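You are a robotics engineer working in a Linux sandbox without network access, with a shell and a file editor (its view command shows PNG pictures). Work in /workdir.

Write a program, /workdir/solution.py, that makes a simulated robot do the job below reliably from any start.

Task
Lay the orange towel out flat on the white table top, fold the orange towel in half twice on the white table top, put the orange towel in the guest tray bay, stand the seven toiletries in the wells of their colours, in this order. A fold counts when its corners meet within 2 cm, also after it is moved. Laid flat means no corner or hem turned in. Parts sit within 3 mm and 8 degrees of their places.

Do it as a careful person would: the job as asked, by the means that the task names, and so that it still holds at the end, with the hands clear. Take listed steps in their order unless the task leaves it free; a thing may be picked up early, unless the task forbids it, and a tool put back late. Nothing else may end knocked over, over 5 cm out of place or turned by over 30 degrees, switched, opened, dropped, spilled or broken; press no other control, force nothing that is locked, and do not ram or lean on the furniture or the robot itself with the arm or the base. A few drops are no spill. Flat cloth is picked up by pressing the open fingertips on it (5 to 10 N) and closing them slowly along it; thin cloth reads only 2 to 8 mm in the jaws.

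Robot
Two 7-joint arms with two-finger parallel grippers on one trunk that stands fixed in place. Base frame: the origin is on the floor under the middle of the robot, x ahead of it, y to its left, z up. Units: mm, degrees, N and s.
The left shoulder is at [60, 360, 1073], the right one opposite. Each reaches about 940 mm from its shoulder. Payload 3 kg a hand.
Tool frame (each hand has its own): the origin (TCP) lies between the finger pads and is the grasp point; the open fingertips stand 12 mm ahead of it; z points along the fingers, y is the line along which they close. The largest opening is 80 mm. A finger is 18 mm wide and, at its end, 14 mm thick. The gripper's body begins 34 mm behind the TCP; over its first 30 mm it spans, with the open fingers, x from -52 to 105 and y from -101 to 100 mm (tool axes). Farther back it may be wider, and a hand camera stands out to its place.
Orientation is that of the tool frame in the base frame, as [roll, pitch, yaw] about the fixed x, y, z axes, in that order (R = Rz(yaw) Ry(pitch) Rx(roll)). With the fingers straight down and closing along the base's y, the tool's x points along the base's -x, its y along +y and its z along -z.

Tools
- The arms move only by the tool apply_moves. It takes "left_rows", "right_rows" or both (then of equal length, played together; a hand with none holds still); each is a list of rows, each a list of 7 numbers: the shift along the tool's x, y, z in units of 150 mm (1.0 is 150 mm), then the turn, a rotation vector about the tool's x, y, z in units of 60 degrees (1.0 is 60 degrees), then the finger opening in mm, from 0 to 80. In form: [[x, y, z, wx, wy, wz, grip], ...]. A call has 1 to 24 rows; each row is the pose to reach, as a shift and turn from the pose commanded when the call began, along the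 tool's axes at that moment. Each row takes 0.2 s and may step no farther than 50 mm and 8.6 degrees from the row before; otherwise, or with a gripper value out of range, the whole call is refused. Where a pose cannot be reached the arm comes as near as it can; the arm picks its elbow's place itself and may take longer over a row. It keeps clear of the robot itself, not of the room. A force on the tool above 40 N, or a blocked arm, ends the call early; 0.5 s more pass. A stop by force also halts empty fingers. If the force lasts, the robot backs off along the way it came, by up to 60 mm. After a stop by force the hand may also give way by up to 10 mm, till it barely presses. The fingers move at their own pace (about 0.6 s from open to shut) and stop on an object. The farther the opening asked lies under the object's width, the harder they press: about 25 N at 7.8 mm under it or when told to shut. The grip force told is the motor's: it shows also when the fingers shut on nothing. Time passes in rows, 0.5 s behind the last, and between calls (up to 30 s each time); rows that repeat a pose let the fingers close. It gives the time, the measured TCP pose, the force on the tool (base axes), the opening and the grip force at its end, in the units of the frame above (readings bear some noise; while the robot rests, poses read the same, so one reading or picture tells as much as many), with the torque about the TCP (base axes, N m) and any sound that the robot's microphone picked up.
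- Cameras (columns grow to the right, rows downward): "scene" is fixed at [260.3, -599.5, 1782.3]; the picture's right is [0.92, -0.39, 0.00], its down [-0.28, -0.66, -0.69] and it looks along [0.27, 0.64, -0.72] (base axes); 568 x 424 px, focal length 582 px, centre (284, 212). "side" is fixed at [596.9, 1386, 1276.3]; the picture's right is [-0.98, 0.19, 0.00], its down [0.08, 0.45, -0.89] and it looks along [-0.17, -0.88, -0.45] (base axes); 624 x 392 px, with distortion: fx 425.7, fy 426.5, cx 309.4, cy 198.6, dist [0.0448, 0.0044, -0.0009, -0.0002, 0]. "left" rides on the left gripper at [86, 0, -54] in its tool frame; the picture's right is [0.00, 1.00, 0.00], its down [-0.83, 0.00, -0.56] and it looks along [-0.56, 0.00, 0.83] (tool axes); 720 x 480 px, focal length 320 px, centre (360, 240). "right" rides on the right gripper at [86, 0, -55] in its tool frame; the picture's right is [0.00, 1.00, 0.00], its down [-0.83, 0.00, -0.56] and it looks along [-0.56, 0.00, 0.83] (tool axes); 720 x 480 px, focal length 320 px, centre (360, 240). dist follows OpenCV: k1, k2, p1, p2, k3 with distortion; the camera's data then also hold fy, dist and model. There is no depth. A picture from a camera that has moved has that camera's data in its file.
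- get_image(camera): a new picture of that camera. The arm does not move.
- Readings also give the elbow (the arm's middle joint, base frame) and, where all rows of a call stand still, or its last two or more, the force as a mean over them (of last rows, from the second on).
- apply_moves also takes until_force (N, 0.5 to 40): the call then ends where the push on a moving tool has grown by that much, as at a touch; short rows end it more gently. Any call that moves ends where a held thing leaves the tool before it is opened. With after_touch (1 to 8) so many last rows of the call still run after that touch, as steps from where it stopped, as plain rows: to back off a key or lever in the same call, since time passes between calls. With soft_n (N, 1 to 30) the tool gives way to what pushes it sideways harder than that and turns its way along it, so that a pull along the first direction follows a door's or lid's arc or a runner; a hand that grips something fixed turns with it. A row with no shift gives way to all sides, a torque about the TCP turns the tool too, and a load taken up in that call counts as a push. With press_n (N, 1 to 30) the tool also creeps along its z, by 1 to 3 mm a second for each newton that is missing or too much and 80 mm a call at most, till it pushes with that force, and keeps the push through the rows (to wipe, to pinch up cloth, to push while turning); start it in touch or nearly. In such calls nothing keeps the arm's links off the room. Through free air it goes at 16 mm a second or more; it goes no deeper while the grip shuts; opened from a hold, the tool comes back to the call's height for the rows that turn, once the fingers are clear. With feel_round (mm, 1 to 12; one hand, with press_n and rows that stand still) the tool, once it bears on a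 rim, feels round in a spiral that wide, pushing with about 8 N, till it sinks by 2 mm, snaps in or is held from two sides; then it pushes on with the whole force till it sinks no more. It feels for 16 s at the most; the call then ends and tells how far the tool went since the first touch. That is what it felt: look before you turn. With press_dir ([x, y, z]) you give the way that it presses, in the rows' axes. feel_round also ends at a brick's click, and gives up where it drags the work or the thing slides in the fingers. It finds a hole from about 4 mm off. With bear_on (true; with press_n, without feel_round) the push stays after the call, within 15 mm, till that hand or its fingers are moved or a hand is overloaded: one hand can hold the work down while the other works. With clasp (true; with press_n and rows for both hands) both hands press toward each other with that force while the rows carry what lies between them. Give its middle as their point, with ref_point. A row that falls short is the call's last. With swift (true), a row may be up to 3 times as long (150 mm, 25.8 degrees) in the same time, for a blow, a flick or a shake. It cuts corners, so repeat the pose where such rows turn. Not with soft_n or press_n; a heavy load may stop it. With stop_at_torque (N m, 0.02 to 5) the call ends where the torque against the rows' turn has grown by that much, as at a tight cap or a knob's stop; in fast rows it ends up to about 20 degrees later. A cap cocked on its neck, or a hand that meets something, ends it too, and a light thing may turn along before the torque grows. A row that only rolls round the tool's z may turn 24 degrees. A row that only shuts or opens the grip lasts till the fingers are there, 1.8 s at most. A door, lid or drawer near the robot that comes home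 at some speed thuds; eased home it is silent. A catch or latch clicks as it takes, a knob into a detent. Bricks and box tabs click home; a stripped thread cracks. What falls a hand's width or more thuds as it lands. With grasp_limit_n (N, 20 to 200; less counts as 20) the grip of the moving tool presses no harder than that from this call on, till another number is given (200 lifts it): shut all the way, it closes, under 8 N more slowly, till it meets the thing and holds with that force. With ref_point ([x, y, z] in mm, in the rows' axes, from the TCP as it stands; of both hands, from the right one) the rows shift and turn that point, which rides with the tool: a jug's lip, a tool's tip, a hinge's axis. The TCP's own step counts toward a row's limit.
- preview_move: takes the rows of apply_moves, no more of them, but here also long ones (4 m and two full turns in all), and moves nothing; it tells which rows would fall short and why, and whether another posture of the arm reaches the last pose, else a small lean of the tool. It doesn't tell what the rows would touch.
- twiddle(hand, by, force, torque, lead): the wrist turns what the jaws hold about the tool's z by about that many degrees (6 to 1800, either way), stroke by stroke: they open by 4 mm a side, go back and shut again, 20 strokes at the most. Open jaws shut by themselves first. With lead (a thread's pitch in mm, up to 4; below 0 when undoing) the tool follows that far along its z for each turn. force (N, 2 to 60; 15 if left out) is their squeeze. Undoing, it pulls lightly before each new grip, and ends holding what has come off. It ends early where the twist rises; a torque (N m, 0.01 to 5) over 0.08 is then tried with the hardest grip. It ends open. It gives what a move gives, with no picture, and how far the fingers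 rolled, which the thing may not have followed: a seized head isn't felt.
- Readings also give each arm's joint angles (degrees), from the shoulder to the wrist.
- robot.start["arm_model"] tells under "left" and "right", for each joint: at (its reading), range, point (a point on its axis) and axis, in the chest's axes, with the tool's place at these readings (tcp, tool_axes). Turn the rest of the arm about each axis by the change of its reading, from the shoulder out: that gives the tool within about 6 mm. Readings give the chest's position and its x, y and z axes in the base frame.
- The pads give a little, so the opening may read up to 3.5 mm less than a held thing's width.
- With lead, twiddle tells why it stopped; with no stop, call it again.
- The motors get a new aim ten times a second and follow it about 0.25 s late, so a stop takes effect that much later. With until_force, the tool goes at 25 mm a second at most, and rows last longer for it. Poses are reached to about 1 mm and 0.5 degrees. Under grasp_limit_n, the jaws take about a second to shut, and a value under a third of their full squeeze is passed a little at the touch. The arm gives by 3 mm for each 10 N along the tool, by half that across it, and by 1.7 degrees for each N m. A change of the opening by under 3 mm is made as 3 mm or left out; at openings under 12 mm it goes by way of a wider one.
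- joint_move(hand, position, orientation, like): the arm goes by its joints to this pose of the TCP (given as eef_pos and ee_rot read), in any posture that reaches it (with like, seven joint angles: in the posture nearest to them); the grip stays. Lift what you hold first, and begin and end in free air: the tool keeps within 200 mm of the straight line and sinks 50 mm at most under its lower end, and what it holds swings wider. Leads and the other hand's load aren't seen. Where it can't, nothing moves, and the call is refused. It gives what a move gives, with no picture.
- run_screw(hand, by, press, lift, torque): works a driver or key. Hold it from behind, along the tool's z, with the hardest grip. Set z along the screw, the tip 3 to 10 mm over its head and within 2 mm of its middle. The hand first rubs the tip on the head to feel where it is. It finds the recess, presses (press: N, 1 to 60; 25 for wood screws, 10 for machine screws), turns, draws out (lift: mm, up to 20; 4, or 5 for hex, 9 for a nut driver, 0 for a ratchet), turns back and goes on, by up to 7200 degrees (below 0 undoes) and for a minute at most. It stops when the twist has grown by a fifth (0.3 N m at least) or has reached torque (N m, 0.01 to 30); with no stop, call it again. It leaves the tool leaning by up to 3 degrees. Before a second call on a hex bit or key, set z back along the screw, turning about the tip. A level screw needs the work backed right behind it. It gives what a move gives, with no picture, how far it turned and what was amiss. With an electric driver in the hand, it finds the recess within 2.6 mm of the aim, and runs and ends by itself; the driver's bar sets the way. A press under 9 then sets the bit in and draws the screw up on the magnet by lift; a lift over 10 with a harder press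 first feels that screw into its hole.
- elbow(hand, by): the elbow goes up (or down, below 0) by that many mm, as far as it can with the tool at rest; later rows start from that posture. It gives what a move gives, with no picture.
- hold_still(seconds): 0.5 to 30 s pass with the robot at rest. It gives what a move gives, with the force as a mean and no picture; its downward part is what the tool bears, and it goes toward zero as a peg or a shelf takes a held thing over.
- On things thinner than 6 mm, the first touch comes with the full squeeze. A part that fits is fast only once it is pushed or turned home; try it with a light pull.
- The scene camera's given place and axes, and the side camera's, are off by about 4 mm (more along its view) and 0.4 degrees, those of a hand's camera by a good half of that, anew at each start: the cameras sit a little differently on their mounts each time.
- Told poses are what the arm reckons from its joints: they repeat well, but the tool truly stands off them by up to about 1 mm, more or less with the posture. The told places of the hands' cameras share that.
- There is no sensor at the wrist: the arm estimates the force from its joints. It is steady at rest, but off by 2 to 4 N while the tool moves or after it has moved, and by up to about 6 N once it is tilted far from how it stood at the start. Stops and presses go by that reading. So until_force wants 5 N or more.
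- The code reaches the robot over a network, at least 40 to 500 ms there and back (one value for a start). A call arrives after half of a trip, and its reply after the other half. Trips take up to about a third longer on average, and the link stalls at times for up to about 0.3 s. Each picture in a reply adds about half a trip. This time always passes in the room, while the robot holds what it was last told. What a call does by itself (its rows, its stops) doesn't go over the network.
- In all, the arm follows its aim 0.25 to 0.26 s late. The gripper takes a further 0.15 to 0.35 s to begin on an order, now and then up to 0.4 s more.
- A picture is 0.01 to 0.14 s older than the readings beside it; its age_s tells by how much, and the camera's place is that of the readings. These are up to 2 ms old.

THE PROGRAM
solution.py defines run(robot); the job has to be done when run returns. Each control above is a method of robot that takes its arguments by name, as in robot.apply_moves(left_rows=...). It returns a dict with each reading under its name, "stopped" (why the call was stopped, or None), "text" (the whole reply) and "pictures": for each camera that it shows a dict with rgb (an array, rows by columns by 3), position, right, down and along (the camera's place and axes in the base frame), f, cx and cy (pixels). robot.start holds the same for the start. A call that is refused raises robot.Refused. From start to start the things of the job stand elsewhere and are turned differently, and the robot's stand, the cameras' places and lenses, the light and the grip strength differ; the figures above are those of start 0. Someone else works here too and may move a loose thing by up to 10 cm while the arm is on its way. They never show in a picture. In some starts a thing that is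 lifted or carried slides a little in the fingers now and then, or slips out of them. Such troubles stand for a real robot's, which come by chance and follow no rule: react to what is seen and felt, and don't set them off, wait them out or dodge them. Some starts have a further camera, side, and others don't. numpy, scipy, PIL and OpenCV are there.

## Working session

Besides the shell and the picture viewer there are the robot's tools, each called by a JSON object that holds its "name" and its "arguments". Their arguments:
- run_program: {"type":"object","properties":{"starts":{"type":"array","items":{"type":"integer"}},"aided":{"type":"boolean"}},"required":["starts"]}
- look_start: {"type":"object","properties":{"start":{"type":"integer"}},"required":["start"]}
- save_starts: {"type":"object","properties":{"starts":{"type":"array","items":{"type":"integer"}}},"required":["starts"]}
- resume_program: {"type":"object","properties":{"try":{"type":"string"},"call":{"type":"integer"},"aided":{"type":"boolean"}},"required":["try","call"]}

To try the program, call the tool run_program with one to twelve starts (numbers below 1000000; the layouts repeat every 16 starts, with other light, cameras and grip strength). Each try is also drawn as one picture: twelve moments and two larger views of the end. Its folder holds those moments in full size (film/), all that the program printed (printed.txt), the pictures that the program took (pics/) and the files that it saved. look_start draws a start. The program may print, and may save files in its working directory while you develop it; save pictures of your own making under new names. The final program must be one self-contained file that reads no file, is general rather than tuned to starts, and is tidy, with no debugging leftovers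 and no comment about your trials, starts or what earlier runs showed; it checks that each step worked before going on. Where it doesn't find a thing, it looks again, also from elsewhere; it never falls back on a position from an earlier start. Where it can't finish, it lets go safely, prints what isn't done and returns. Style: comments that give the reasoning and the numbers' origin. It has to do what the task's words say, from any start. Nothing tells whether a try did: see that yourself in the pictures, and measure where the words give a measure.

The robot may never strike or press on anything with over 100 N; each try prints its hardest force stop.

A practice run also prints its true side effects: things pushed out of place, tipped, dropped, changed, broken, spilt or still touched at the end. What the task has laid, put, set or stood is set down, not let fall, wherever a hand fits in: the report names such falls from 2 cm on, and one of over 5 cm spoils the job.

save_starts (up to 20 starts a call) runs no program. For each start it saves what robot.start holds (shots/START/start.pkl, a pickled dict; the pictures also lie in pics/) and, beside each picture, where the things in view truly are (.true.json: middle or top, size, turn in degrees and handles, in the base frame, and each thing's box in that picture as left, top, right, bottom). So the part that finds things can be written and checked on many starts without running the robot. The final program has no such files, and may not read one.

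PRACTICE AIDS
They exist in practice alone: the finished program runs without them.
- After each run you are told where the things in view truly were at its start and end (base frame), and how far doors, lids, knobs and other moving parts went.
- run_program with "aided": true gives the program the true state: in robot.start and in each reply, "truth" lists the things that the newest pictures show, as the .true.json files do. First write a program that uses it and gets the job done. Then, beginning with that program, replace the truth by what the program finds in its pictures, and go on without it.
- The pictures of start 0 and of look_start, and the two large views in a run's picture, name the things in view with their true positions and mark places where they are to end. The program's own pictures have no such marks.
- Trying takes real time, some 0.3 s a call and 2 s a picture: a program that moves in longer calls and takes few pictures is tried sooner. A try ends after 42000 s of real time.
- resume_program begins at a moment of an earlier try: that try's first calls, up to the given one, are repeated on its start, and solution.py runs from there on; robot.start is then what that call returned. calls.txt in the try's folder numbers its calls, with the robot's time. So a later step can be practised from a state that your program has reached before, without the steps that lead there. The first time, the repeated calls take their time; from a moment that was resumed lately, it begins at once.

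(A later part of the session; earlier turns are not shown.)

View /workdir/v/scene0.jpg

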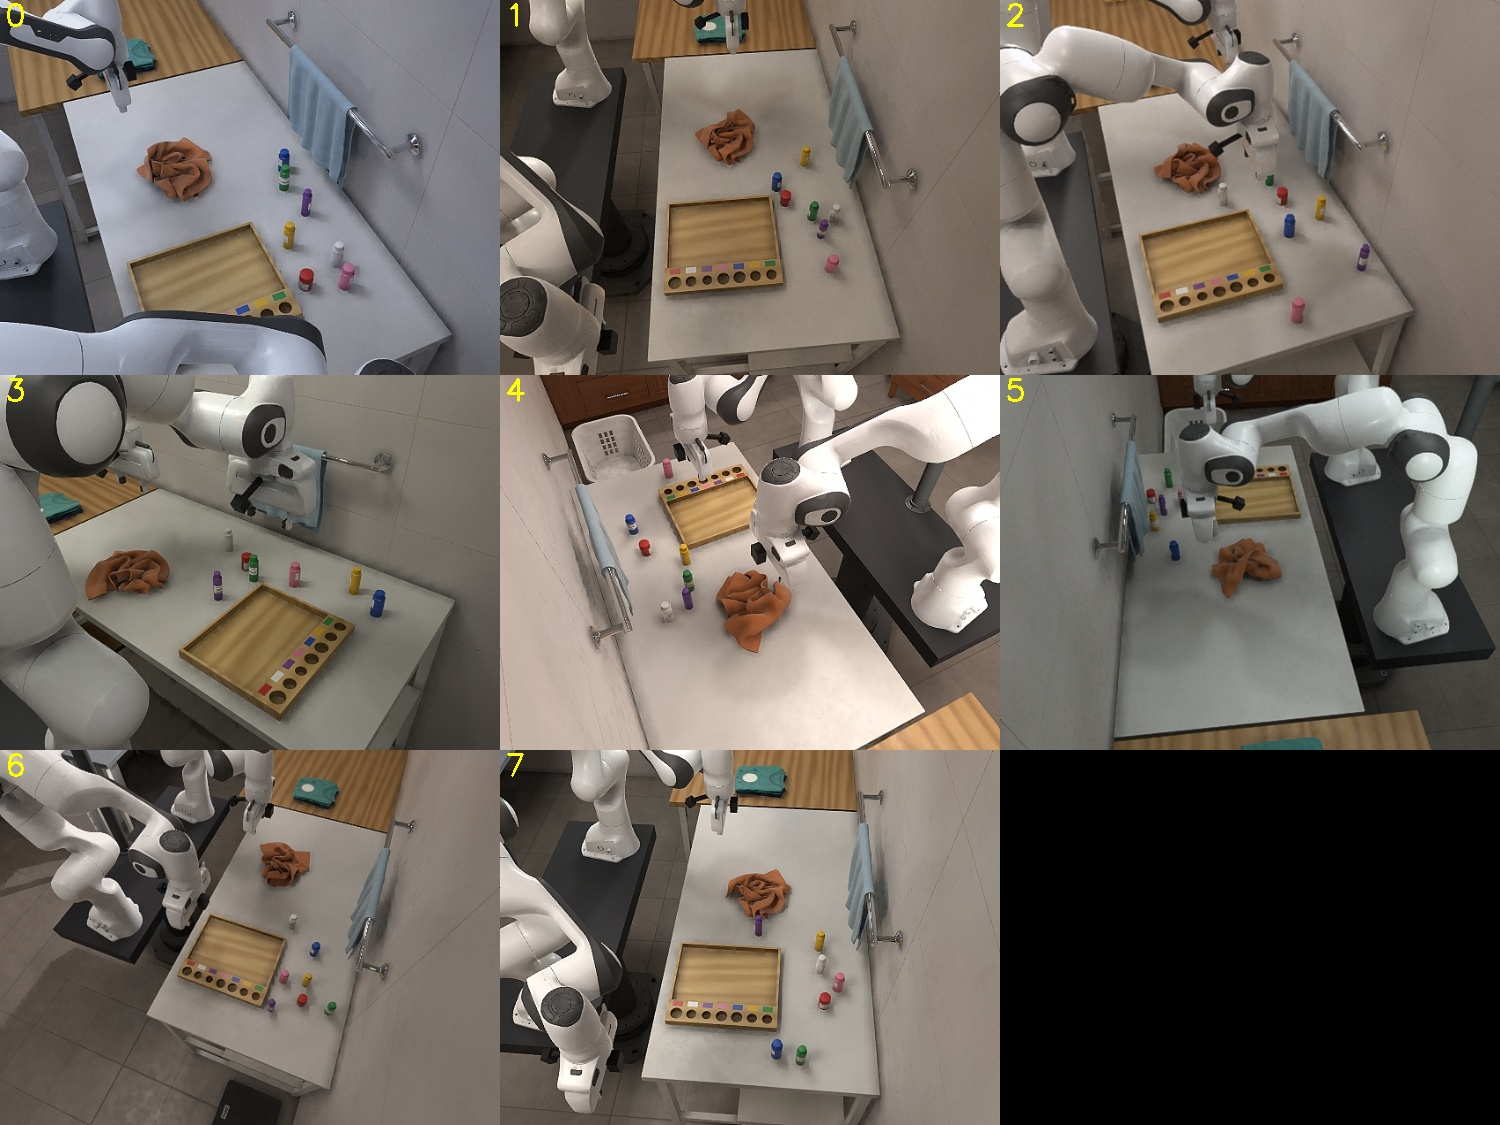

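View /workdir/v/scene1.jpg

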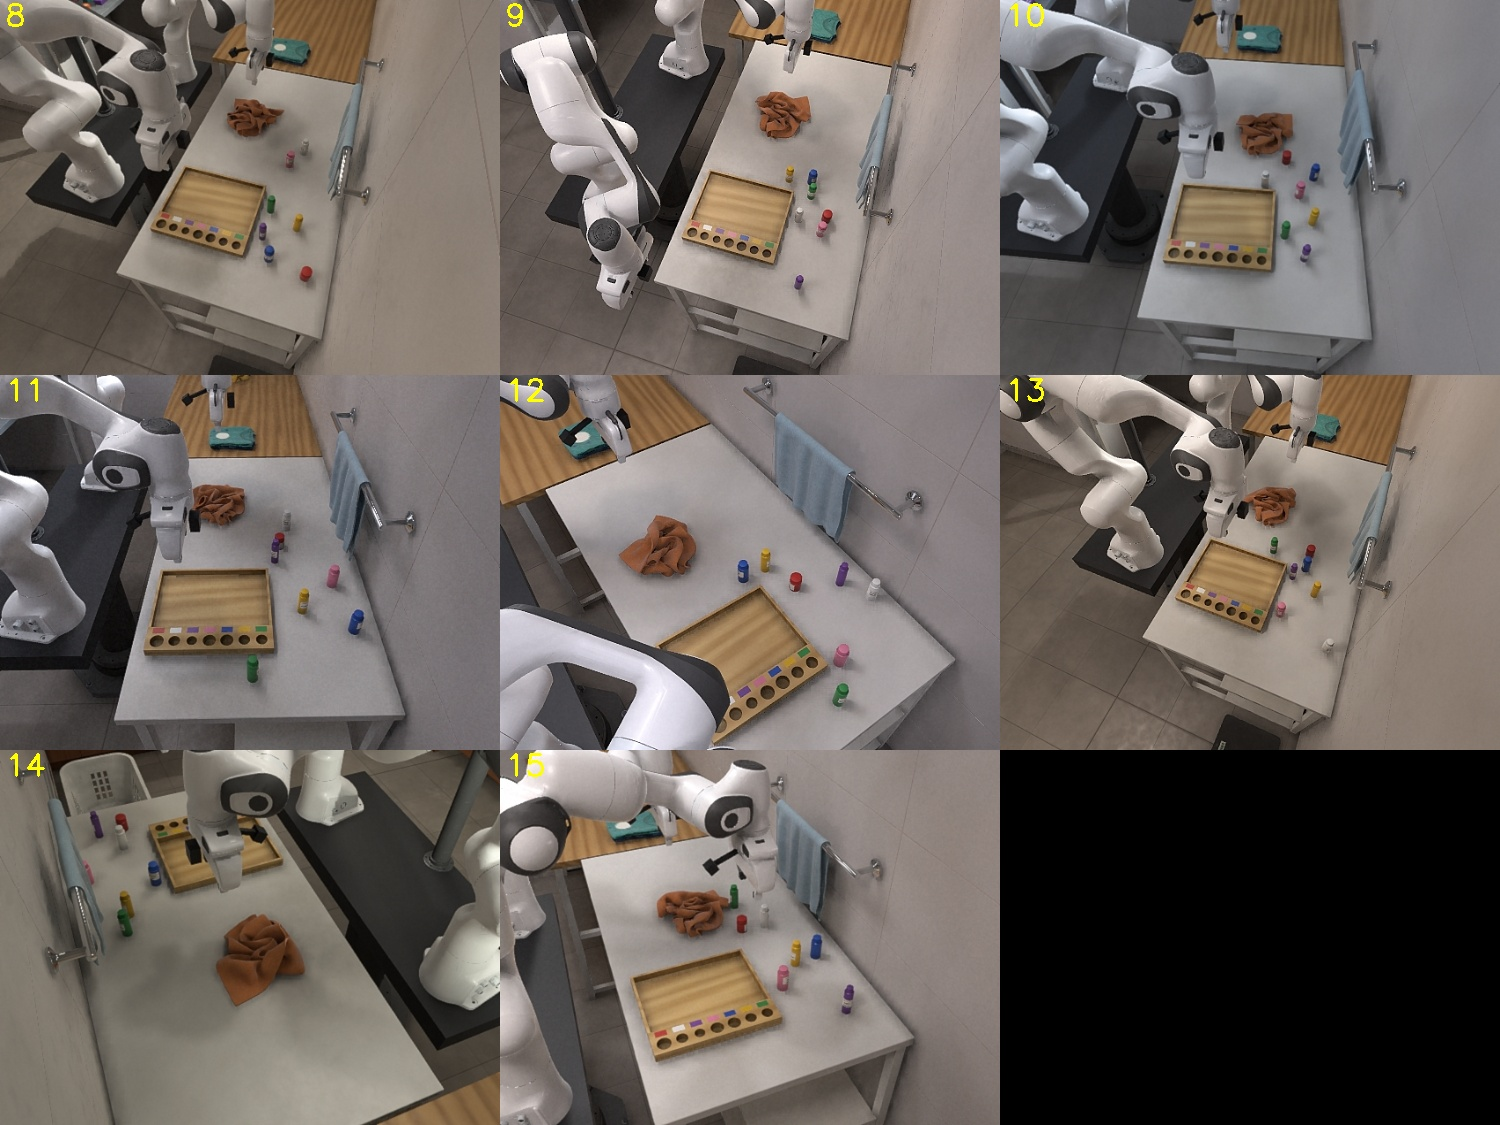

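```bash
cd /workdir; python3 - <<'E'
import json,pickle,numpy as np,cv2
for s in [2,3,8]:
    for c in ['scene','right']:
        for t in json.load(open(f'shots/{s}/pics/000_{c}.true.json'))['things']:
            if 'bamboo' in t['name'] or 'well' in t['name']: print(s,c,t)
names=set()
import glob
for f in glob.glob('shots/*/pics/*.true.json'):
    for t in json.load(open(f))['things']: names.add(t['name'])
print(names)
for cam in ['left','right']:
  ims=[]
  for s in [2,3,5,8,10,11]:
    d=pickle.load(open(f'shots/{s}/start.pkl','rb'))
    im=d['pictures'][cam]['rgb'][:,:,::-1].copy(); cv2.putText(im,str(s),(5,25),0,1,(0,255,255),2); ims.append(im)
  cv2.imwrite(f'v/{cam}.jpg',np.vstack([np.hstack(ims[i*2:i*2+2]) for i in range(3)]))
E
```

```text
2 scene {'name': 'bamboo guest tray', 'centre': [440.0, -250.0, 753.0], 'size': [290.0, 330.0, 26.0], 'yaw': -90.0, 'tilt': 0, 'foot_top_z': [740.0, 766.0], 'box': [157, 236, 322, 366]}
2 right {'name': 'bamboo guest tray', 'centre': [440.0, -250.0, 753.0], 'size': [290.0, 330.0, 26.0], 'yaw': -90.0, 'tilt': 0, 'foot_top_z': [740.0, 766.0], 'box': [158, 0, 512, 147]}
3 scene {'name': 'bamboo guest tray', 'centre': [540.0, -350.0, 753.0], 'size': [290.0, 330.0, 26.0], 'yaw': -90.0, 'tilt': 0, 'foot_top_z': [740.0, 766.0], 'box': [203, 234, 404, 392]}
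3 right {'name': 'bamboo guest tray', 'centre': [540.0, -350.0, 753.0], 'size': [290.0, 330.0, 26.0], 'yaw': -90.0, 'tilt': 0, 'foot_top_z': [740.0, 766.0], 'box': [166, 0, 486, 226]}
8 scene {'name': 'bamboo guest tray', 'centre': [490.0, -350.0, 753.0], 'size': [290.0, 330.0, 26.0], 'yaw': -90.0, 'tilt': 0, 'foot_top_z': [740.0, 766.0], 'box': [170, 187, 303, 292]}
8 right {'name': 'bamboo guest tray', 'centre': [490.0, -350.0, 753.0], 'size': [290.0, 330.0, 26.0], 'yaw': -90.0, 'tilt': 0, 'foot_top_z': [740.0, 766.0], 'box': [240, 2, 568, 284]}
{'purple bath foam miniature', 'bamboo guest tray', 'orange towel', 'white table top', 'blue shower gel miniature', 'guest tray bay', 'red face cream pot', 'pink body lotion miniature', 'white hand wash miniature', 'green shampoo miniature', 'yellow conditioner miniature', 'hand towel'}
```

View /workdir/v/left.jpg

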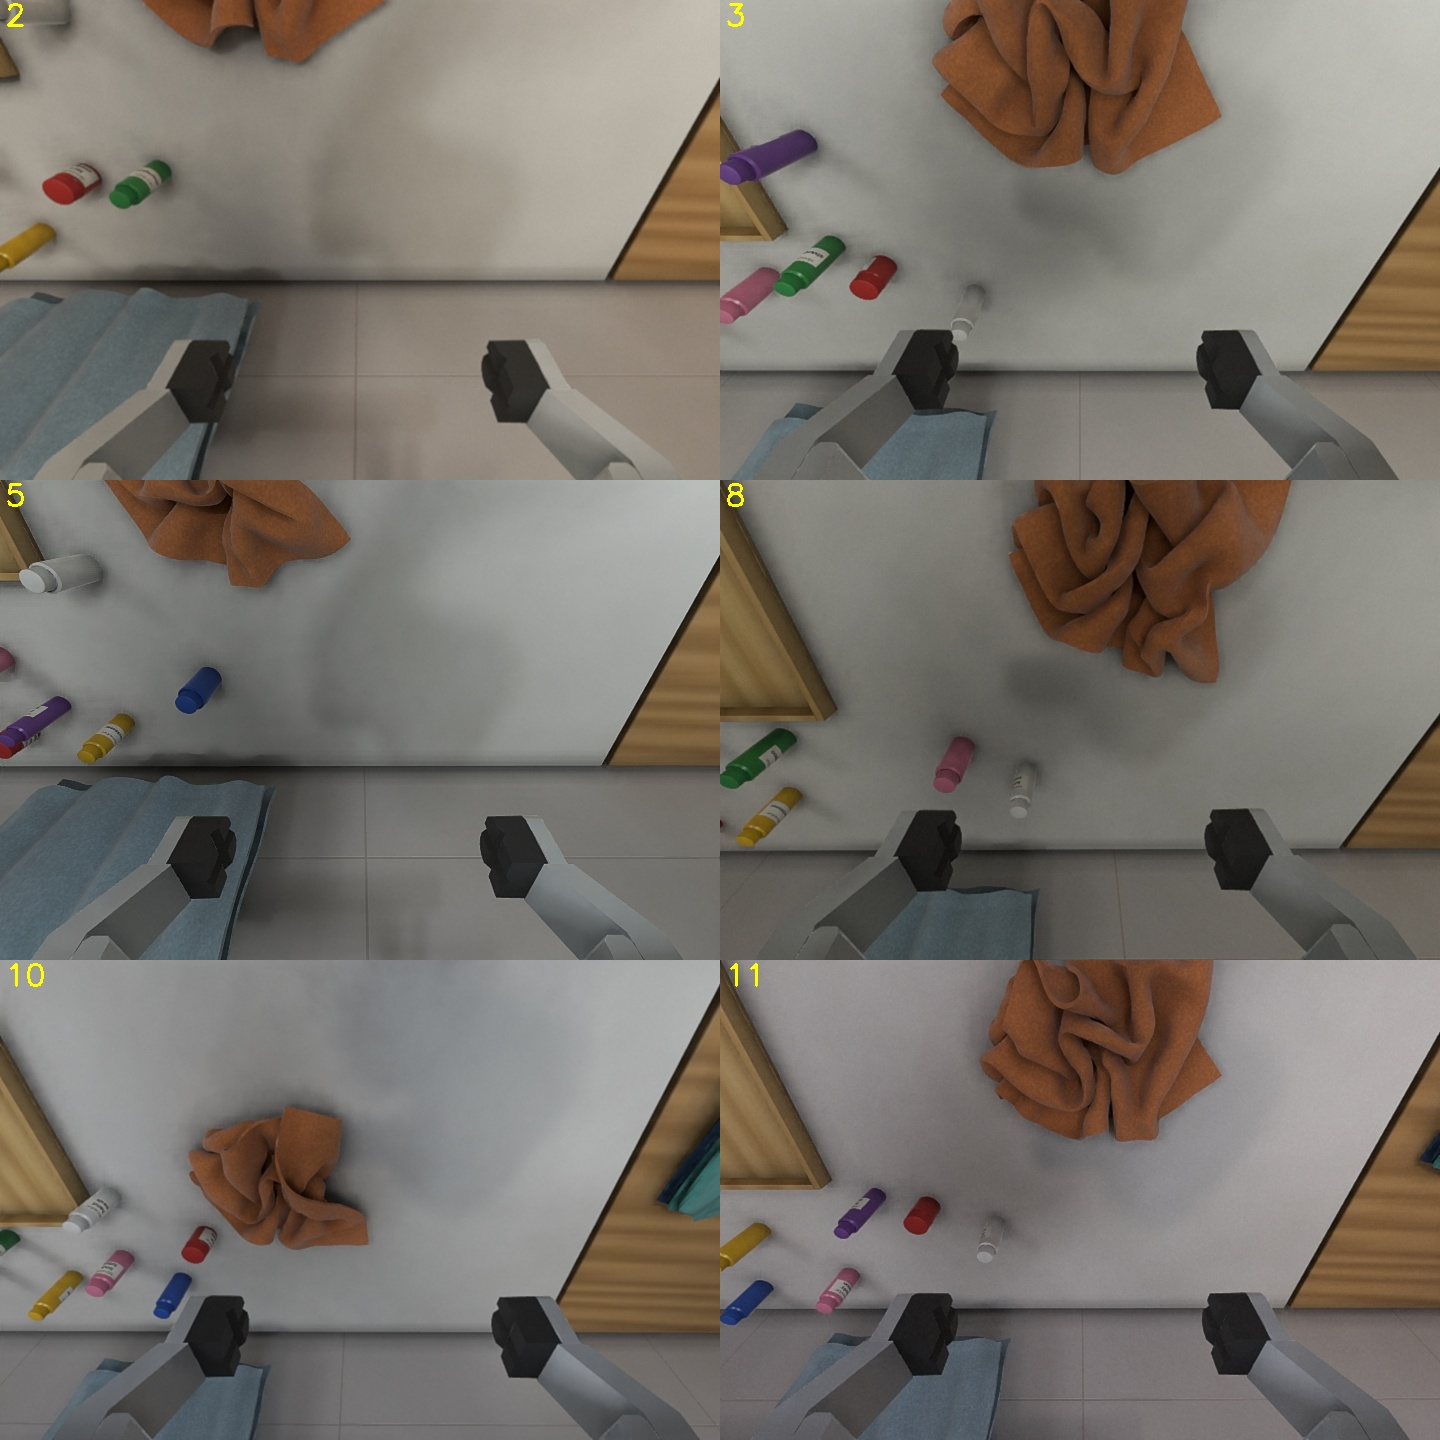

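View /workdir/v/right.jpg

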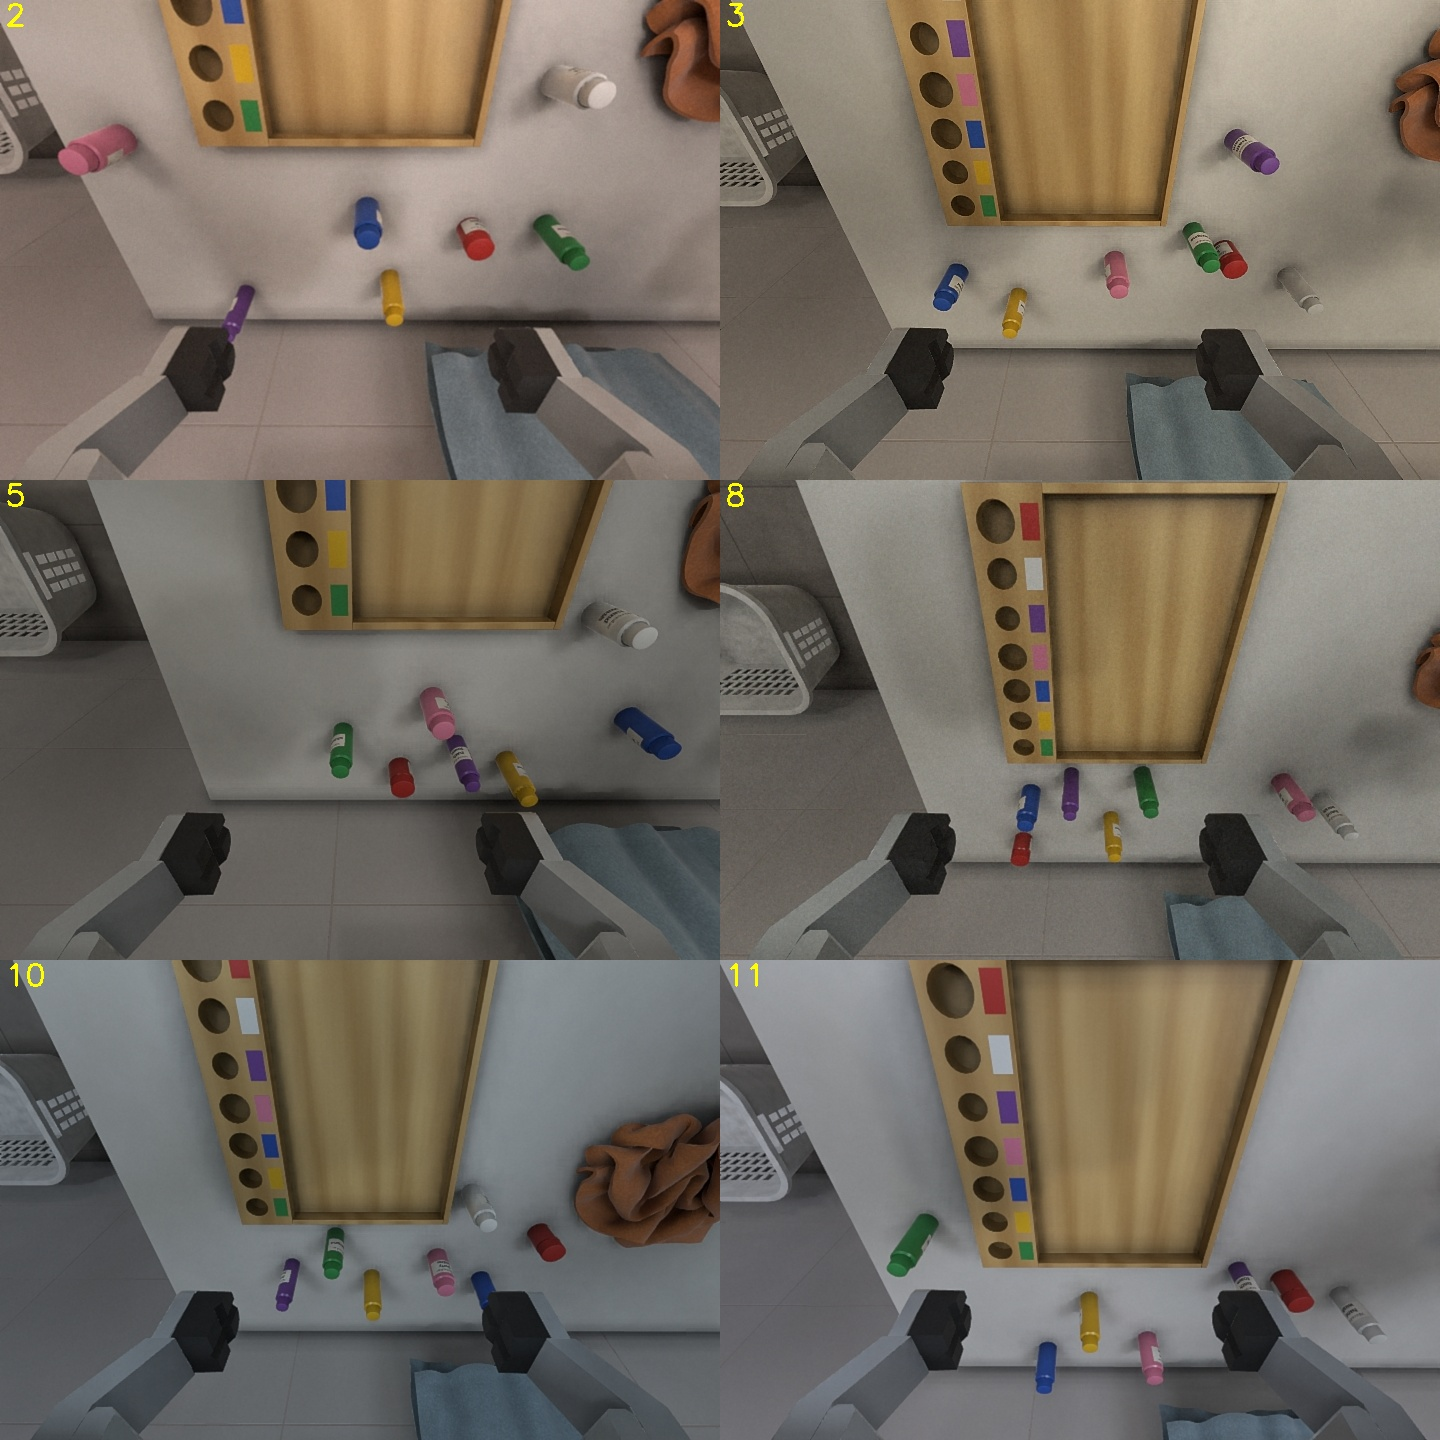

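{"name": "look_start", "arguments": {"start": 8}}

```text
time: 0.0
left_eef_pos: [530.1, 91.8, 1018.6]
left_ee_rot: [-180.0, 0.0, -179.9]
left_ft_force: [0.0, 0.0, 0.0]
left_torque: [0.0, 0.0, 0.0]
left_finger_gap: 80.2
left_gripper_force: 0.1
left_joint angles: [24.8, 2.2, 5.0, 124.0, -0.2, 53.8, 30.0]
left_elbow: [142.1, 313.7, 1385.9]
right_eef_pos: [426.7, -388.5, 1064.1]
right_ee_rot: [-180.0, 0.1, 180.0]
right_ft_force: [0.0, 0.0, 0.0]
right_torque: [0.0, 0.0, 0.0]
right_finger_gap: 80.2
right_gripper_force: 0.0
right_joint angles: [-4.6, -31.8, 0.1, 150.8, 0.1, 60.9, -4.6]
right_elbow: [-36.1, -352.1, 1384.8]
chest position: [-0.0, -0.0, 1073.0]
chest axes: [[1.0, 0.0004, 0.0], [-0.0004, 1.0, 0.0], [0.0, 0.0, 1.0]]
pictures: runs/002_start8/pics/000_scene.png, runs/002_start8/pics/000_right.png, runs/002_start8/pics/000_left.png, runs/002_start8/pics/000_side.png
```

```bash
cd /workdir; mkdir -p src; cat > src/base0.py <<'E'
import time, json, pickle
import numpy as np, cv2
from scipy.spatial.transform import Rotation as Rot

def rpy(a): return Rot.from_euler('xyz', a, degrees=True).as_matrix()
def down(yaw=0., tilt=0., az=0.):
    """fingers down, camera on the robot's side at yaw 0; tilted so that the fingers point toward azimuth az"""
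    R = Rot.from_euler('z', yaw, degrees=True).as_matrix() @ np.diag([-1., 1, -1])
    a = np.radians(az)
    return Rot.from_rotvec(np.radians(tilt) * np.array([np.sin(a), -np.cos(a), 0])).as_matrix() @ R

class Bot:
    def __init__(s, robot):
        s.r = robot; s.last = robot.start; s.n = 0
        s.p = {}; s.R = {}; s.g = {}
        for h in ('left', 'right'):
            s.sync(h); s.g[h] = 80. if s.last[h + '_finger_gap'] > 70 else (0. if s.last[h + '_finger_gap'] < 12 else s.last[h + '_finger_gap'])
    def sync(s, h):
        s.p[h] = np.array(s.last[h + '_eef_pos'], float); s.R[h] = rpy(s.last[h + '_ee_rot'])
    def call(s, name, **k):
        t = time.time(); r = getattr(s.r, name)(**k); s.n += 1
        if 'left_eef_pos' in r: s.last = r
        print(f'[{s.n}] {name} real {time.time()-t:.1f}s', {a: b for a, b in k.items() if 'rows' not in a}, 't', r.get('time'), 'stop', r.get('stopped'), list(r.get('pictures', {})))
        return r
    def state(s, h):
        r = s.last
        print('    ', h, r[h + '_eef_pos'], r[h + '_ee_rot'], 'F', r[h + '_ft_force'], 'gap', r[h + '_finger_gap'], r[h + '_gripper_force'], r[h+'_joint angles'])
    def play(s, paths, **k):
        n = max(len(v) for v in paths.values())
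        paths = {h: v + [v[-1]] * (n - len(v)) for h, v in paths.items()}
        for i in range(0, n, 24):
            a = {}
            for h, v in paths.items():
                a[h + '_rows'] = [[*map(float, s.R[h].T @ (p - s.p[h]) / 150), *map(float, Rot.from_matrix(s.R[h].T @ R).as_rotvec(degrees=True) / 60), float(g)] for p, R, g in v[i:i + 24]]
            r = s.call('apply_moves', **a, **k)
            for h, v in paths.items():
                s.p[h], s.R[h], s.g[h] = v[i:i + 24][-1]
                if r['stopped'] or 'press_n' in k or np.linalg.norm(np.array(r[h + '_eef_pos']) - s.p[h]) > 6: s.sync(h)
                s.state(h)
            if r['stopped']: break
        return r
    def line(s, h, way, step=45., start=None):
        p0, R0, g0 = start or (s.p[h], s.R[h], s.g[h]); out = []
        for w in way:
            p, R, g = (list(w) + [None, None])[:3]
            p = p0 if p is None else np.array(p, float); R = R0 if R is None else R; g = g0 if g is None else g
            rv = Rot.from_matrix(R0.T @ R).as_rotvec()
            n = int(max(1, np.ceil(np.linalg.norm(p - p0) / step), np.ceil(np.degrees(np.linalg.norm(rv)) / 8.3)))
            for i in range(1, n + 1):
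                out.append((p0 + (p - p0) * i / n, R0 @ Rot.from_rotvec(rv * i / n).as_matrix(), g0 + (g - g0) * i / n))
            p0, R0, g0 = p, R, g
        return out
    def go(s, h, *way, step=45., **k): return s.play({h: s.line(h, way, step)}, **k)
    def pic(s, cam):
        r = s.call('get_image', camera=cam)
        for t in r.get('truth', []) if isinstance(r.get('truth'), list) else []:
            if t['name'] == 'orange towel': print('   TRUTH', t)
        return r
E
cat src/base0.py > solution.py; cat >> solution.py <<'E'

def run(robot):
    import os
    print(os.getcwd(), [k for k in robot.start], [a for a in dir(robot) if not a.startswith('_')])
    print(robot.start.get('truth'))
    b = Bot(robot)
    T = robot.start['truth']
    if isinstance(T, dict): T = T.get('things')
    tw = [t for t in T if t['name'] == 'orange towel'][0]
    c = np.array(tw['centre'])
    r = b.go('left', ([c[0] + 10, c[1], 1050], down(0, 34, 180)))
    print(r['text'])
    r = b.pic('left'); print(r['text'], [k for k in r])
    k = np.array(tw['own_corners'][2])
    u = (c - k)[:2]; u /= np.linalg.norm(u)
    q = k[:2] + 28 * u
    yaw = np.degrees(np.arctan2(u[1], u[0])); yaw = (yaw + 90) % 180 - 90
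    b.go('left', ([*q, 830], down(yaw), 40), ([*q, 765], None, 40))
    b.pic('left')
    r = b.go('left', ([*q, 745], None, 40), step=5, until_force=5); print(r['text'])
    r = b.play({'left': [(b.p['left'], b.R['left'], g) for g in (40, 40, 32, 24, 16, 8, 0, 0, 0)]}, press_n=7); print(r['text'])
    b.pic('left')
    b.go('left', ([*q, 900],), ([500, 250, 1350],))
    b.pic('scene'); b.pic('side'); b.pic('left')
E
```

```text
(no output)
```

{"name": "run_program", "arguments": {"starts": [8], "aided": true}}

```text
start 8: the program ran to its end; ended at 12 s after 11 calls; force stops 0; side effects: gt towel is still touched; picture: runs/003_start8/film.png
truly, at the start (base frame, mm): orange towel middle [489.0, 142.0, 761.0], its own corners [[402.0, 111.0, 743.0], [507.0, 34.0, 743.0], [617.0, 247.0, 743.0], [377.0, 255.0, 744.0]], 28% lying open; white table top top [615.0, -60.0, 740.0], turned -90.0 degrees; guest tray bay top [490.0, -318.0, 746.0], turned -90.0 degrees; green shampoo miniature middle [695.0, -290.0, 782.0], turned 138.0 degrees; yellow conditioner miniature middle [801.0, -334.0, 782.0], turned -166.0 degrees; blue shower gel miniature middle [737.0, -470.0, 777.0], turned 0.0 degrees; pink body lotion miniature middle [712.0, -64.0, 777.0], turned 33.0 degrees; purple bath foam miniature middle [696.0, -402.0, 785.0], turned 43.0 degrees; white hand wash miniature middle [754.0, 17.0, 779.0], turned -45.0 degrees; red face cream pot middle [862.0, -495.0, 765.0], turned 133.0 degrees; bamboo guest tray middle [490.0, -350.0, 753.0], turned -90.0 degrees; hand towel middle [882.0, -106.0, 965.0], its own corners [[887.0, -246.0, 828.0], [894.0, 35.0, 835.0], [874.0, 27.0, 853.0], [874.0, -244.0, 859.0]], 8% lying open
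truly, at the end (base frame, mm): orange towel middle [478.0, 224.0, 1092.0], its own corners [[426.0, 187.0, 830.0], [543.0, 306.0, 927.0], [519.0, 266.0, 1348.0], [444.0, 275.0, 1101.0]], 12% lying open; white table top top [615.0, -60.0, 740.0], turned -90.0 degrees; guest tray bay top [490.0, -318.0, 746.0], turned -90.0 degrees; green shampoo miniature middle [695.0, -290.0, 782.0], turned 138.0 degrees; yellow conditioner miniature middle [801.0, -334.0, 782.0], turned -166.0 degrees; blue shower gel miniature middle [737.0, -470.0, 777.0], turned 0.0 degrees; pink body lotion miniature middle [712.0, -64.0, 777.0], turned 33.0 degrees; purple bath foam miniature middle [696.0, -402.0, 785.0], turned 43.0 degrees; white hand wash miniature middle [754.0, 17.0, 779.0], turned -45.0 degrees; red face cream pot middle [862.0, -495.0, 765.0], turned 133.0 degrees; bamboo guest tray middle [490.0, -350.0, 753.0], turned -90.0 degrees
7, 0.1, -140.8]
left_ft_force: [-1.4, 0.8, 7.0]
left_mean force: [-1.09, 1.52, 6.17]
left_torque: [-0.1, -0.1, 0.0]
left_finger_gap: 4.6
left_gripper_force: 30.7
left_joint angles: [19.0, 34.2, -4.5, 124.3, 7.2, 21.4, 47.8]
left_elbow: [294.0, 286.0, 1288.1]
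right_eef_pos: [426.4, -388.7, 1064.1]
right_ee_rot: [-180.0, 0.1, 180.0]
right_ft_force: [0.9, 1.4, -0.8]
right_mean force: [0.85, 1.43, -0.75]
right_torque: [-0.12, 0.1, 0.02]
right_finger_gap: 80.2
right_gripper_force: 0.1
right_joint angles: [-4.6, -31.8, 0.1, 150.8, 0.1, 60.9, -4.6]
right_elbow: [-36.1, -352.1, 1384.8]
left joints allow a turn about the tool's z of: [300.0, -110.0]
chest position: [-0.2, -0.1, 1073.0]
chest axes: [[1.0, 0.0, 0.0002], [0.0, 1.0, 0.0001], [-0.0002, -0.0001, 1.0]]
[7] get_image real 0.7s {'camera': 'left'} t None stop None ['left']
   TRUTH {'name': 'orange towel', 'centre': [489.0, 142.0, 760.0], 'corners': [[414.0, 66.0, 765.0], [552.0, 54.0, 753.0], [614.0, 246.0, 757.0], [377.0, 255.0, 744.0]], 'top_z': 801.0, 'own_corners': [[402.0, 111.0, 743.0], [507.0, 34.0, 743.0], [614.0, 246.0, 757.0], [377.0, 255.0, 744.0]], 'lies_open': 0.27}
[8] apply_moves real 13.5s {} t 12.0 stop None []
     left [501.3, 248.3, 1347.1] [-179.9, 0.1, -140.8] F [1.6, 2.8, -1.4] gap 4.6 30.7 [20.4, -13.8, -5.0, 92.7, -1.3, 100.9, 54.5]
[9] get_image real 0.9s {'camera': 'scene'} t None stop None ['scene']
   TRUTH {'name': 'orange towel', 'centre': [466.0, 216.0, 1092.0], 'corners': [[399.0, 252.0, 989.0], [412.0, 154.0, 845.0], [521.0, 154.0, 884.0], [519.0, 266.0, 1348.0]], 'top_z': 1353.0, 'own_corners': [[421.0, 155.0, 833.0], [449.0, 292.0, 923.0], [519.0, 266.0, 1348.0], [418.0, 271.0, 1106.0]], 'lies_open': 0.11}
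[10] get_image real 1.0s {'camera': 'side'} t None stop None ['side']
   TRUTH {'name': 'orange towel', 'centre': [470.0, 217.0, 1092.0], 'corners': [[416.0, 258.0, 988.0], [409.0, 161.0, 845.0], [516.0, 147.0, 885.0], [491.0, 297.0, 951.0]], 'top_z': 1353.0, 'own_corners': [[418.0, 160.0, 833.0], [484.0, 301.0, 923.0], [519.0, 266.0, 1348.0], [433.0, 270.0, 1101.0]], 'lies_open': 0.11}
[11] get_image real 0.8s {'camera': 'left'} t None stop None ['left']
   TRUTH {'name': 'orange towel', 'centre': [475.0, 221.0, 1092.0], 'corners': [[413.0, 254.0, 965.0], [423.0, 168.0, 849.0], [525.0, 158.0, 889.0], [524.0, 307.0, 925.0]], 'top_z': 1353.0, 'own_corners': [[422.0, 176.0, 831.0], [524.0, 307.0, 925.0], [519.0, 266.0, 1348.0], [441.0, 273.0, 1101.0]], 'lies_open': 0.11}
```

```bash
cd /workdir; ls -R runs/003_start8 | head -50; cat runs/003_start8/calls.txt; cut -c1-400 runs/003_start8/printed.txt | grep -v '^right\|^chest' | head -70
```

```text
runs/003_start8:
calls.txt
film
film.png
pics
printed.txt
solution.py

runs/003_start8/film:
00_0s.png
01_0s.png
02_6s.png
03_6s.png
04_6s.png
05_12s.png
06_12s.png
07_12s.png
08_12s.png
09_12s.png
10_12s.png
11_12s.png

runs/003_start8/pics:
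000_left.json
000_left.png
000_right.json
000_right.png
000_scene.json
000_scene.png
000_side.json
000_side.png
002_left.json
002_left.png
004_left.json
004_left.png
008_left.json
008_left.png
011_scene.json
011_scene.png
012_side.json
012_side.png
013_left.json
013_left.png
1 1.7 s apply_moves
2 1.8 s get_image
3 4.2 s apply_moves
4 4.3 s get_image
5 5.7 s apply_moves
6 8.3 s apply_moves
7 8.4 s get_image
8 12.0 s apply_moves
9 12.1 s get_image
10 12.2 s get_image
11 12.3 s get_image
/workdir/runs/003_start8 ['stopped', 'text', 'time', 'left_eef_pos', 'left_ee_rot', 'left_ft_force', 'left_torque', 'left_finger_gap', 'left_gripper_force', 'left_joint angles', 'left_elbow', 'right_eef_pos', 'right_ee_rot', 'right_ft_force', 'right_torque', 'right_finger_gap', 'right_gripper_force', 'right_joint angles', 'right_elbow', 'chest position', 'chest axes', 'truth', 'pictures', 'arm_mod
[{'name': 'orange towel', 'centre': [489.0, 142.0, 761.0], 'corners': [[414.0, 66.0, 765.0], [552.0, 54.0, 754.0], [617.0, 247.0, 743.0], [377.0, 255.0, 744.0]], 'top_z': 800.0, 'own_corners': [[402.0, 111.0, 743.0], [507.0, 34.0, 743.0], [617.0, 247.0, 743.0], [377.0, 255.0, 744.0]], 'lies_open': 0.28}, {'name': 'white table top', 'top': [615.0, -60.0, 740.0], 'size': [1180.0, 640.0], 'yaw': -90.
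[1] apply_moves real 1.4s {} t 1.7 stop None []
     left [499.1, 141.5, 1049.8] [-179.9, -33.9, 179.9] F [-0.6, 1.7, 1.7] gap 80.2 0.1 [19.3, 11.0, 2.1, 105.9, 11.5, 95.0, 19.2]
time: 1.7
left_eef_pos: [499.1, 141.5, 1049.8]
left_ee_rot: [-179.9, -33.9, 179.9]
left_ft_force: [-0.6, 1.7, 1.7]
left_torque: [-0.11, -0.13, 0.13]
left_finger_gap: 80.2
left_gripper_force: 0.1
left_joint angles: [19.3, 11.0, 2.1, 105.9, 11.5, 95.0, 19.2]
left_elbow: [191.9, 310.0, 1368.0]
left joints allow a turn about the tool's z of: [230.0, -100.0]
[2] get_image real 0.5s {'camera': 'left'} t None stop None ['left']
   TRUTH {'name': 'orange towel', 'centre': [489.0, 142.0, 761.0], 'corners': [[414.0, 66.0, 765.0], [552.0, 54.0, 754.0], [617.0, 247.0, 743.0], [377.0, 255.0, 744.0]], 'top_z': 800.0, 'own_corners': [[402.0, 111.0, 743.0], [507.0, 34.0, 743.0], [617.0, 247.0, 743.0], [377.0, 255.0, 744.0]], 'lies_open': 0.28}
taken ['stopped', 'text', 'taken', 'truth', 'pictures']
[3] apply_moves real 3.0s {} t 4.2 stop None []
     left [595.6, 229.5, 765.3] [179.8, 0.1, -140.8] F [-0.3, 1.0, -1.9] gap 39.9 0.0 [19.6, 32.7, -5.1, 124.7, 6.7, 22.9, 48.3]
[4] get_image real 0.9s {'camera': 'left'} t None stop None ['left']
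   TRUTH {'name': 'orange towel', 'centre': [489.0, 142.0, 761.0], 'corners': [[414.0, 66.0, 765.0], [552.0, 54.0, 753.0], [617.0, 248.0, 743.0], [377.0, 255.0, 744.0]], 'top_z': 800.0, 'own_corners': [[402.0, 111.0, 743.0], [507.0, 34.0, 743.0], [617.0, 248.0, 743.0], [377.0, 255.0, 744.0]], 'lies_open': 0.28}
[5] apply_moves real 4.5s {'until_force': 5} t 5.7 stop stopped in row 4 (left hand): the force on the tool changed by as much as was asked; the commanded pose now lies on the row's line, as far along as the tool got []
     left [596.0, 229.5, 755.8] [179.9, 0.1, -140.8] F [-1.2, 1.0, 0.2] gap 39.9 0.1 [19.3, 34.1, -4.9, 124.2, 6.9, 22.0, 48.1]
time: 5.7
left_eef_pos: [596.0, 229.5, 755.8]
left_ee_rot: [179.9, 0.1, -140.8]
left_ft_force: [-1.2, 1.0, 0.2]
left_torque: [-0.05, -0.14, -0.01]
left_finger_gap: 39.9
left_gripper_force: 0.1
left_joint angles: [19.3, 34.1, -4.9, 124.2, 6.9, 22.0, 48.1]
left_elbow: [294.0, 285.1, 1288.8]
left joints allow a turn about the tool's z of: [300.0, -110.0]
stopped in row 4 (left hand): the force on the tool changed by as much as was asked; the commanded pose now lies on the row's line, as far along as the tool got
[6] apply_moves real 7.9s {'press_n': 7} t 8.3 stop None []
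     left [596.3, 228.3, 755.2] [-179.7, 0.1, -140.8] F [-1.4, 0.8, 7.0] gap 4.6 30.7 [19.0, 34.2, -4.5, 124.3, 7.2, 21.4, 47.8]
time: 8.3
left_eef_pos: [596.3, 228.3, 755.2]
left_ee_rot: [-179.7, 0.1, -140.8]
left_ft_force: [-1.4, 0.8, 7.0]
left_mean force: [-1.09, 1.52, 6.17]
left_torque: [-0.1, -0.1, 0.0]
left_finger_gap: 4.6
left_gripper_force: 30.7
left_joint angles: [19.0, 34.2, -4.5, 124.3, 7.2, 21.4, 47.8]
left_elbow: [294.0, 286.0, 1288.1]
left joints allow a turn about the tool's z of: [300.0, -110.0]
[7] get_image real 0.7s {'camera': 'left'} t None stop None ['left']
   TRUTH {'name': 'orange towel', 'centre': [489.0, 142.0, 760.0], 'corners': [[414.0, 66.0, 765.0], [552.0, 54.0, 753.0], [614.0, 246.0, 757.0], [377.0, 255.0, 744.0]], 'top_z': 801.0, 'own_corners': [[402.0, 111.0, 743.0], [507.0, 34.0, 743.0], [614.0, 246.0, 757.0], [377.0, 255.0, 744.0]], 'lies_open': 0.27}
[8] apply_moves real 13.5s {} t 12.0 stop None []
     left [501.3, 248.3, 1347.1] [-179.9, 0.1, -140.8] F [1.6, 2.8, -1.4] gap 4.6 30.7 [20.4, -13.8, -5.0, 92.7, -1.3, 100.9, 54.5]
[9] get_image real 0.9s {'camera': 'scene'} t None stop None ['scene']
   TRUTH {'name': 'orange towel', 'centre': [466.0, 216.0, 1092.0], 'corners': [[399.0, 252.0, 989.0], [412.0, 154.0, 845.0], [521.0, 154.0, 884.0], [519.0, 266.0, 1348.0]], 'top_z': 1353.0, 'own_corners': [[421.0, 155.0, 833.0], [449.0, 292.0, 923.0], [519.0, 266.0, 1348.0], [418.0, 271.0, 1106.0]], 'lies_open': 0.11}
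[10] get_image real 1.0s {'camera': 'side'} t None stop None ['side']
   TRUTH {'name': 'orange towel', 'centre': [470.0, 217.0, 1092.0], 'corners': [[416.0, 258.0, 988.0], [409.0, 161.0, 845.0], [516.0, 147.0, 885.0], [491.0, 297.0, 951.0]], 'top_z': 1353.0, 'own_corners': [[418.0, 160.0, 833.0], [484.0, 301.0, 923.0], [519.0, 266.0, 1348.0], [433.0, 270.0, 1101.0]], 'lies_open': 0.11}
[11] get_image real 0.8s {'camera': 'left'} t None stop None ['left']
   TRUTH {'name': 'orange towel', 'centre': [475.0, 221.0, 1092.0], 'corners': [[413.0, 254.0, 965.0], [423.0, 168.0, 849.0], [525.0, 158.0, 889.0], [524.0, 307.0, 925.0]], 'top_z': 1353.0, 'own_corners': [[422.0, 176.0, 831.0], [524.0, 307.0, 925.0], [519.0, 266.0, 1348.0], [441.0, 273.0, 1101.0]], 'lies_open': 0.11}
```

View /workdir/runs/003_start8/film.png

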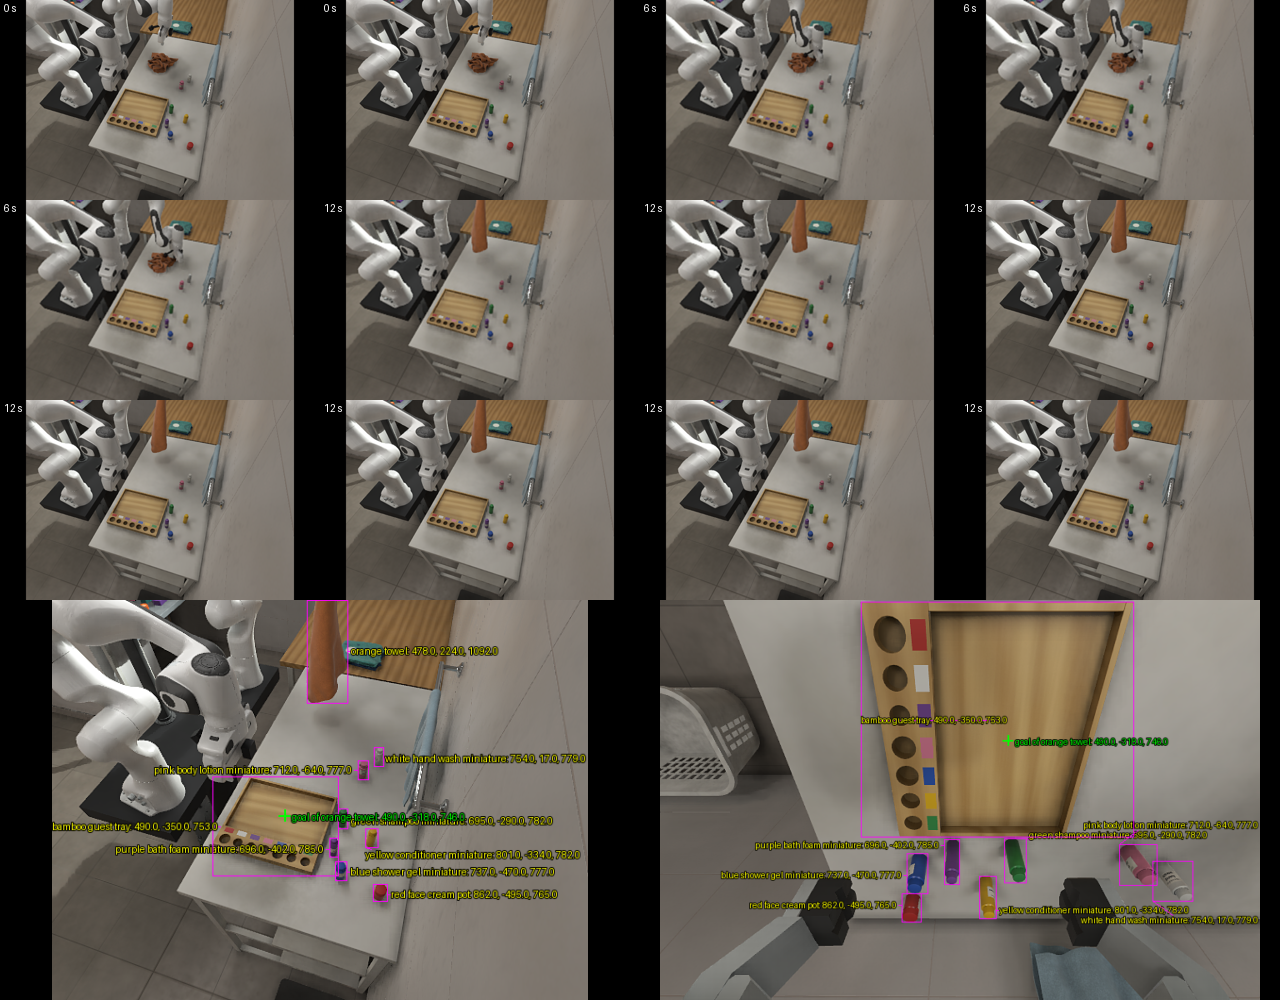

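```bash
cd /workdir; cat > mont.py <<'E'
import sys,cv2,numpy as np,glob,os
# usage: mont.py out cols width files...
out,cols,w=sys.argv[1],int(sys.argv[2]),int(sys.argv[3])
fs=[]
for a in sys.argv[4:]: fs+=sorted(glob.glob(a))
ims=[]
for f in fs:
    im=cv2.imread(f); h=int(round(im.shape[0]*w/im.shape[1])); im=cv2.resize(im,(w,h),interpolation=cv2.INTER_AREA if w<im.shape[1] else cv2.INTER_CUBIC)
    p=f.split('/'); lab=(p[1][:3]+'s'+p[1].split('start')[-1]+' ' if p[0]=='runs' else '')+os.path.basename(f)[:-4]
    cv2.putText(im,lab,(3,14),0,0.5,(0,0,0),3); cv2.putText(im,lab,(3,14),0,0.5,(0,255,255),1); ims.append(im)
rows=[]
for i in range(0,len(ims),cols):
    r=ims[i:i+cols]; H=max(x.shape[0] for x in r)
    r=[np.pad(x,((0,H-x.shape[0]),(0,0),(0,0))) for x in r]+[np.zeros((H,w,3),np.uint8)]*(cols-len(r))
    rows.append(np.hstack(r))
cv2.imwrite(out,np.vstack(rows),[cv2.IMWRITE_JPEG_QUALITY,90]); print(len(fs),np.vstack(rows).shape)
E
python3 mont.py v/m.jpg 2 720 runs/003_start8/pics/00[248]_left.png runs/003_start8/pics/01[23]_*.png
```

```text
5 (1440, 1440, 3)
```

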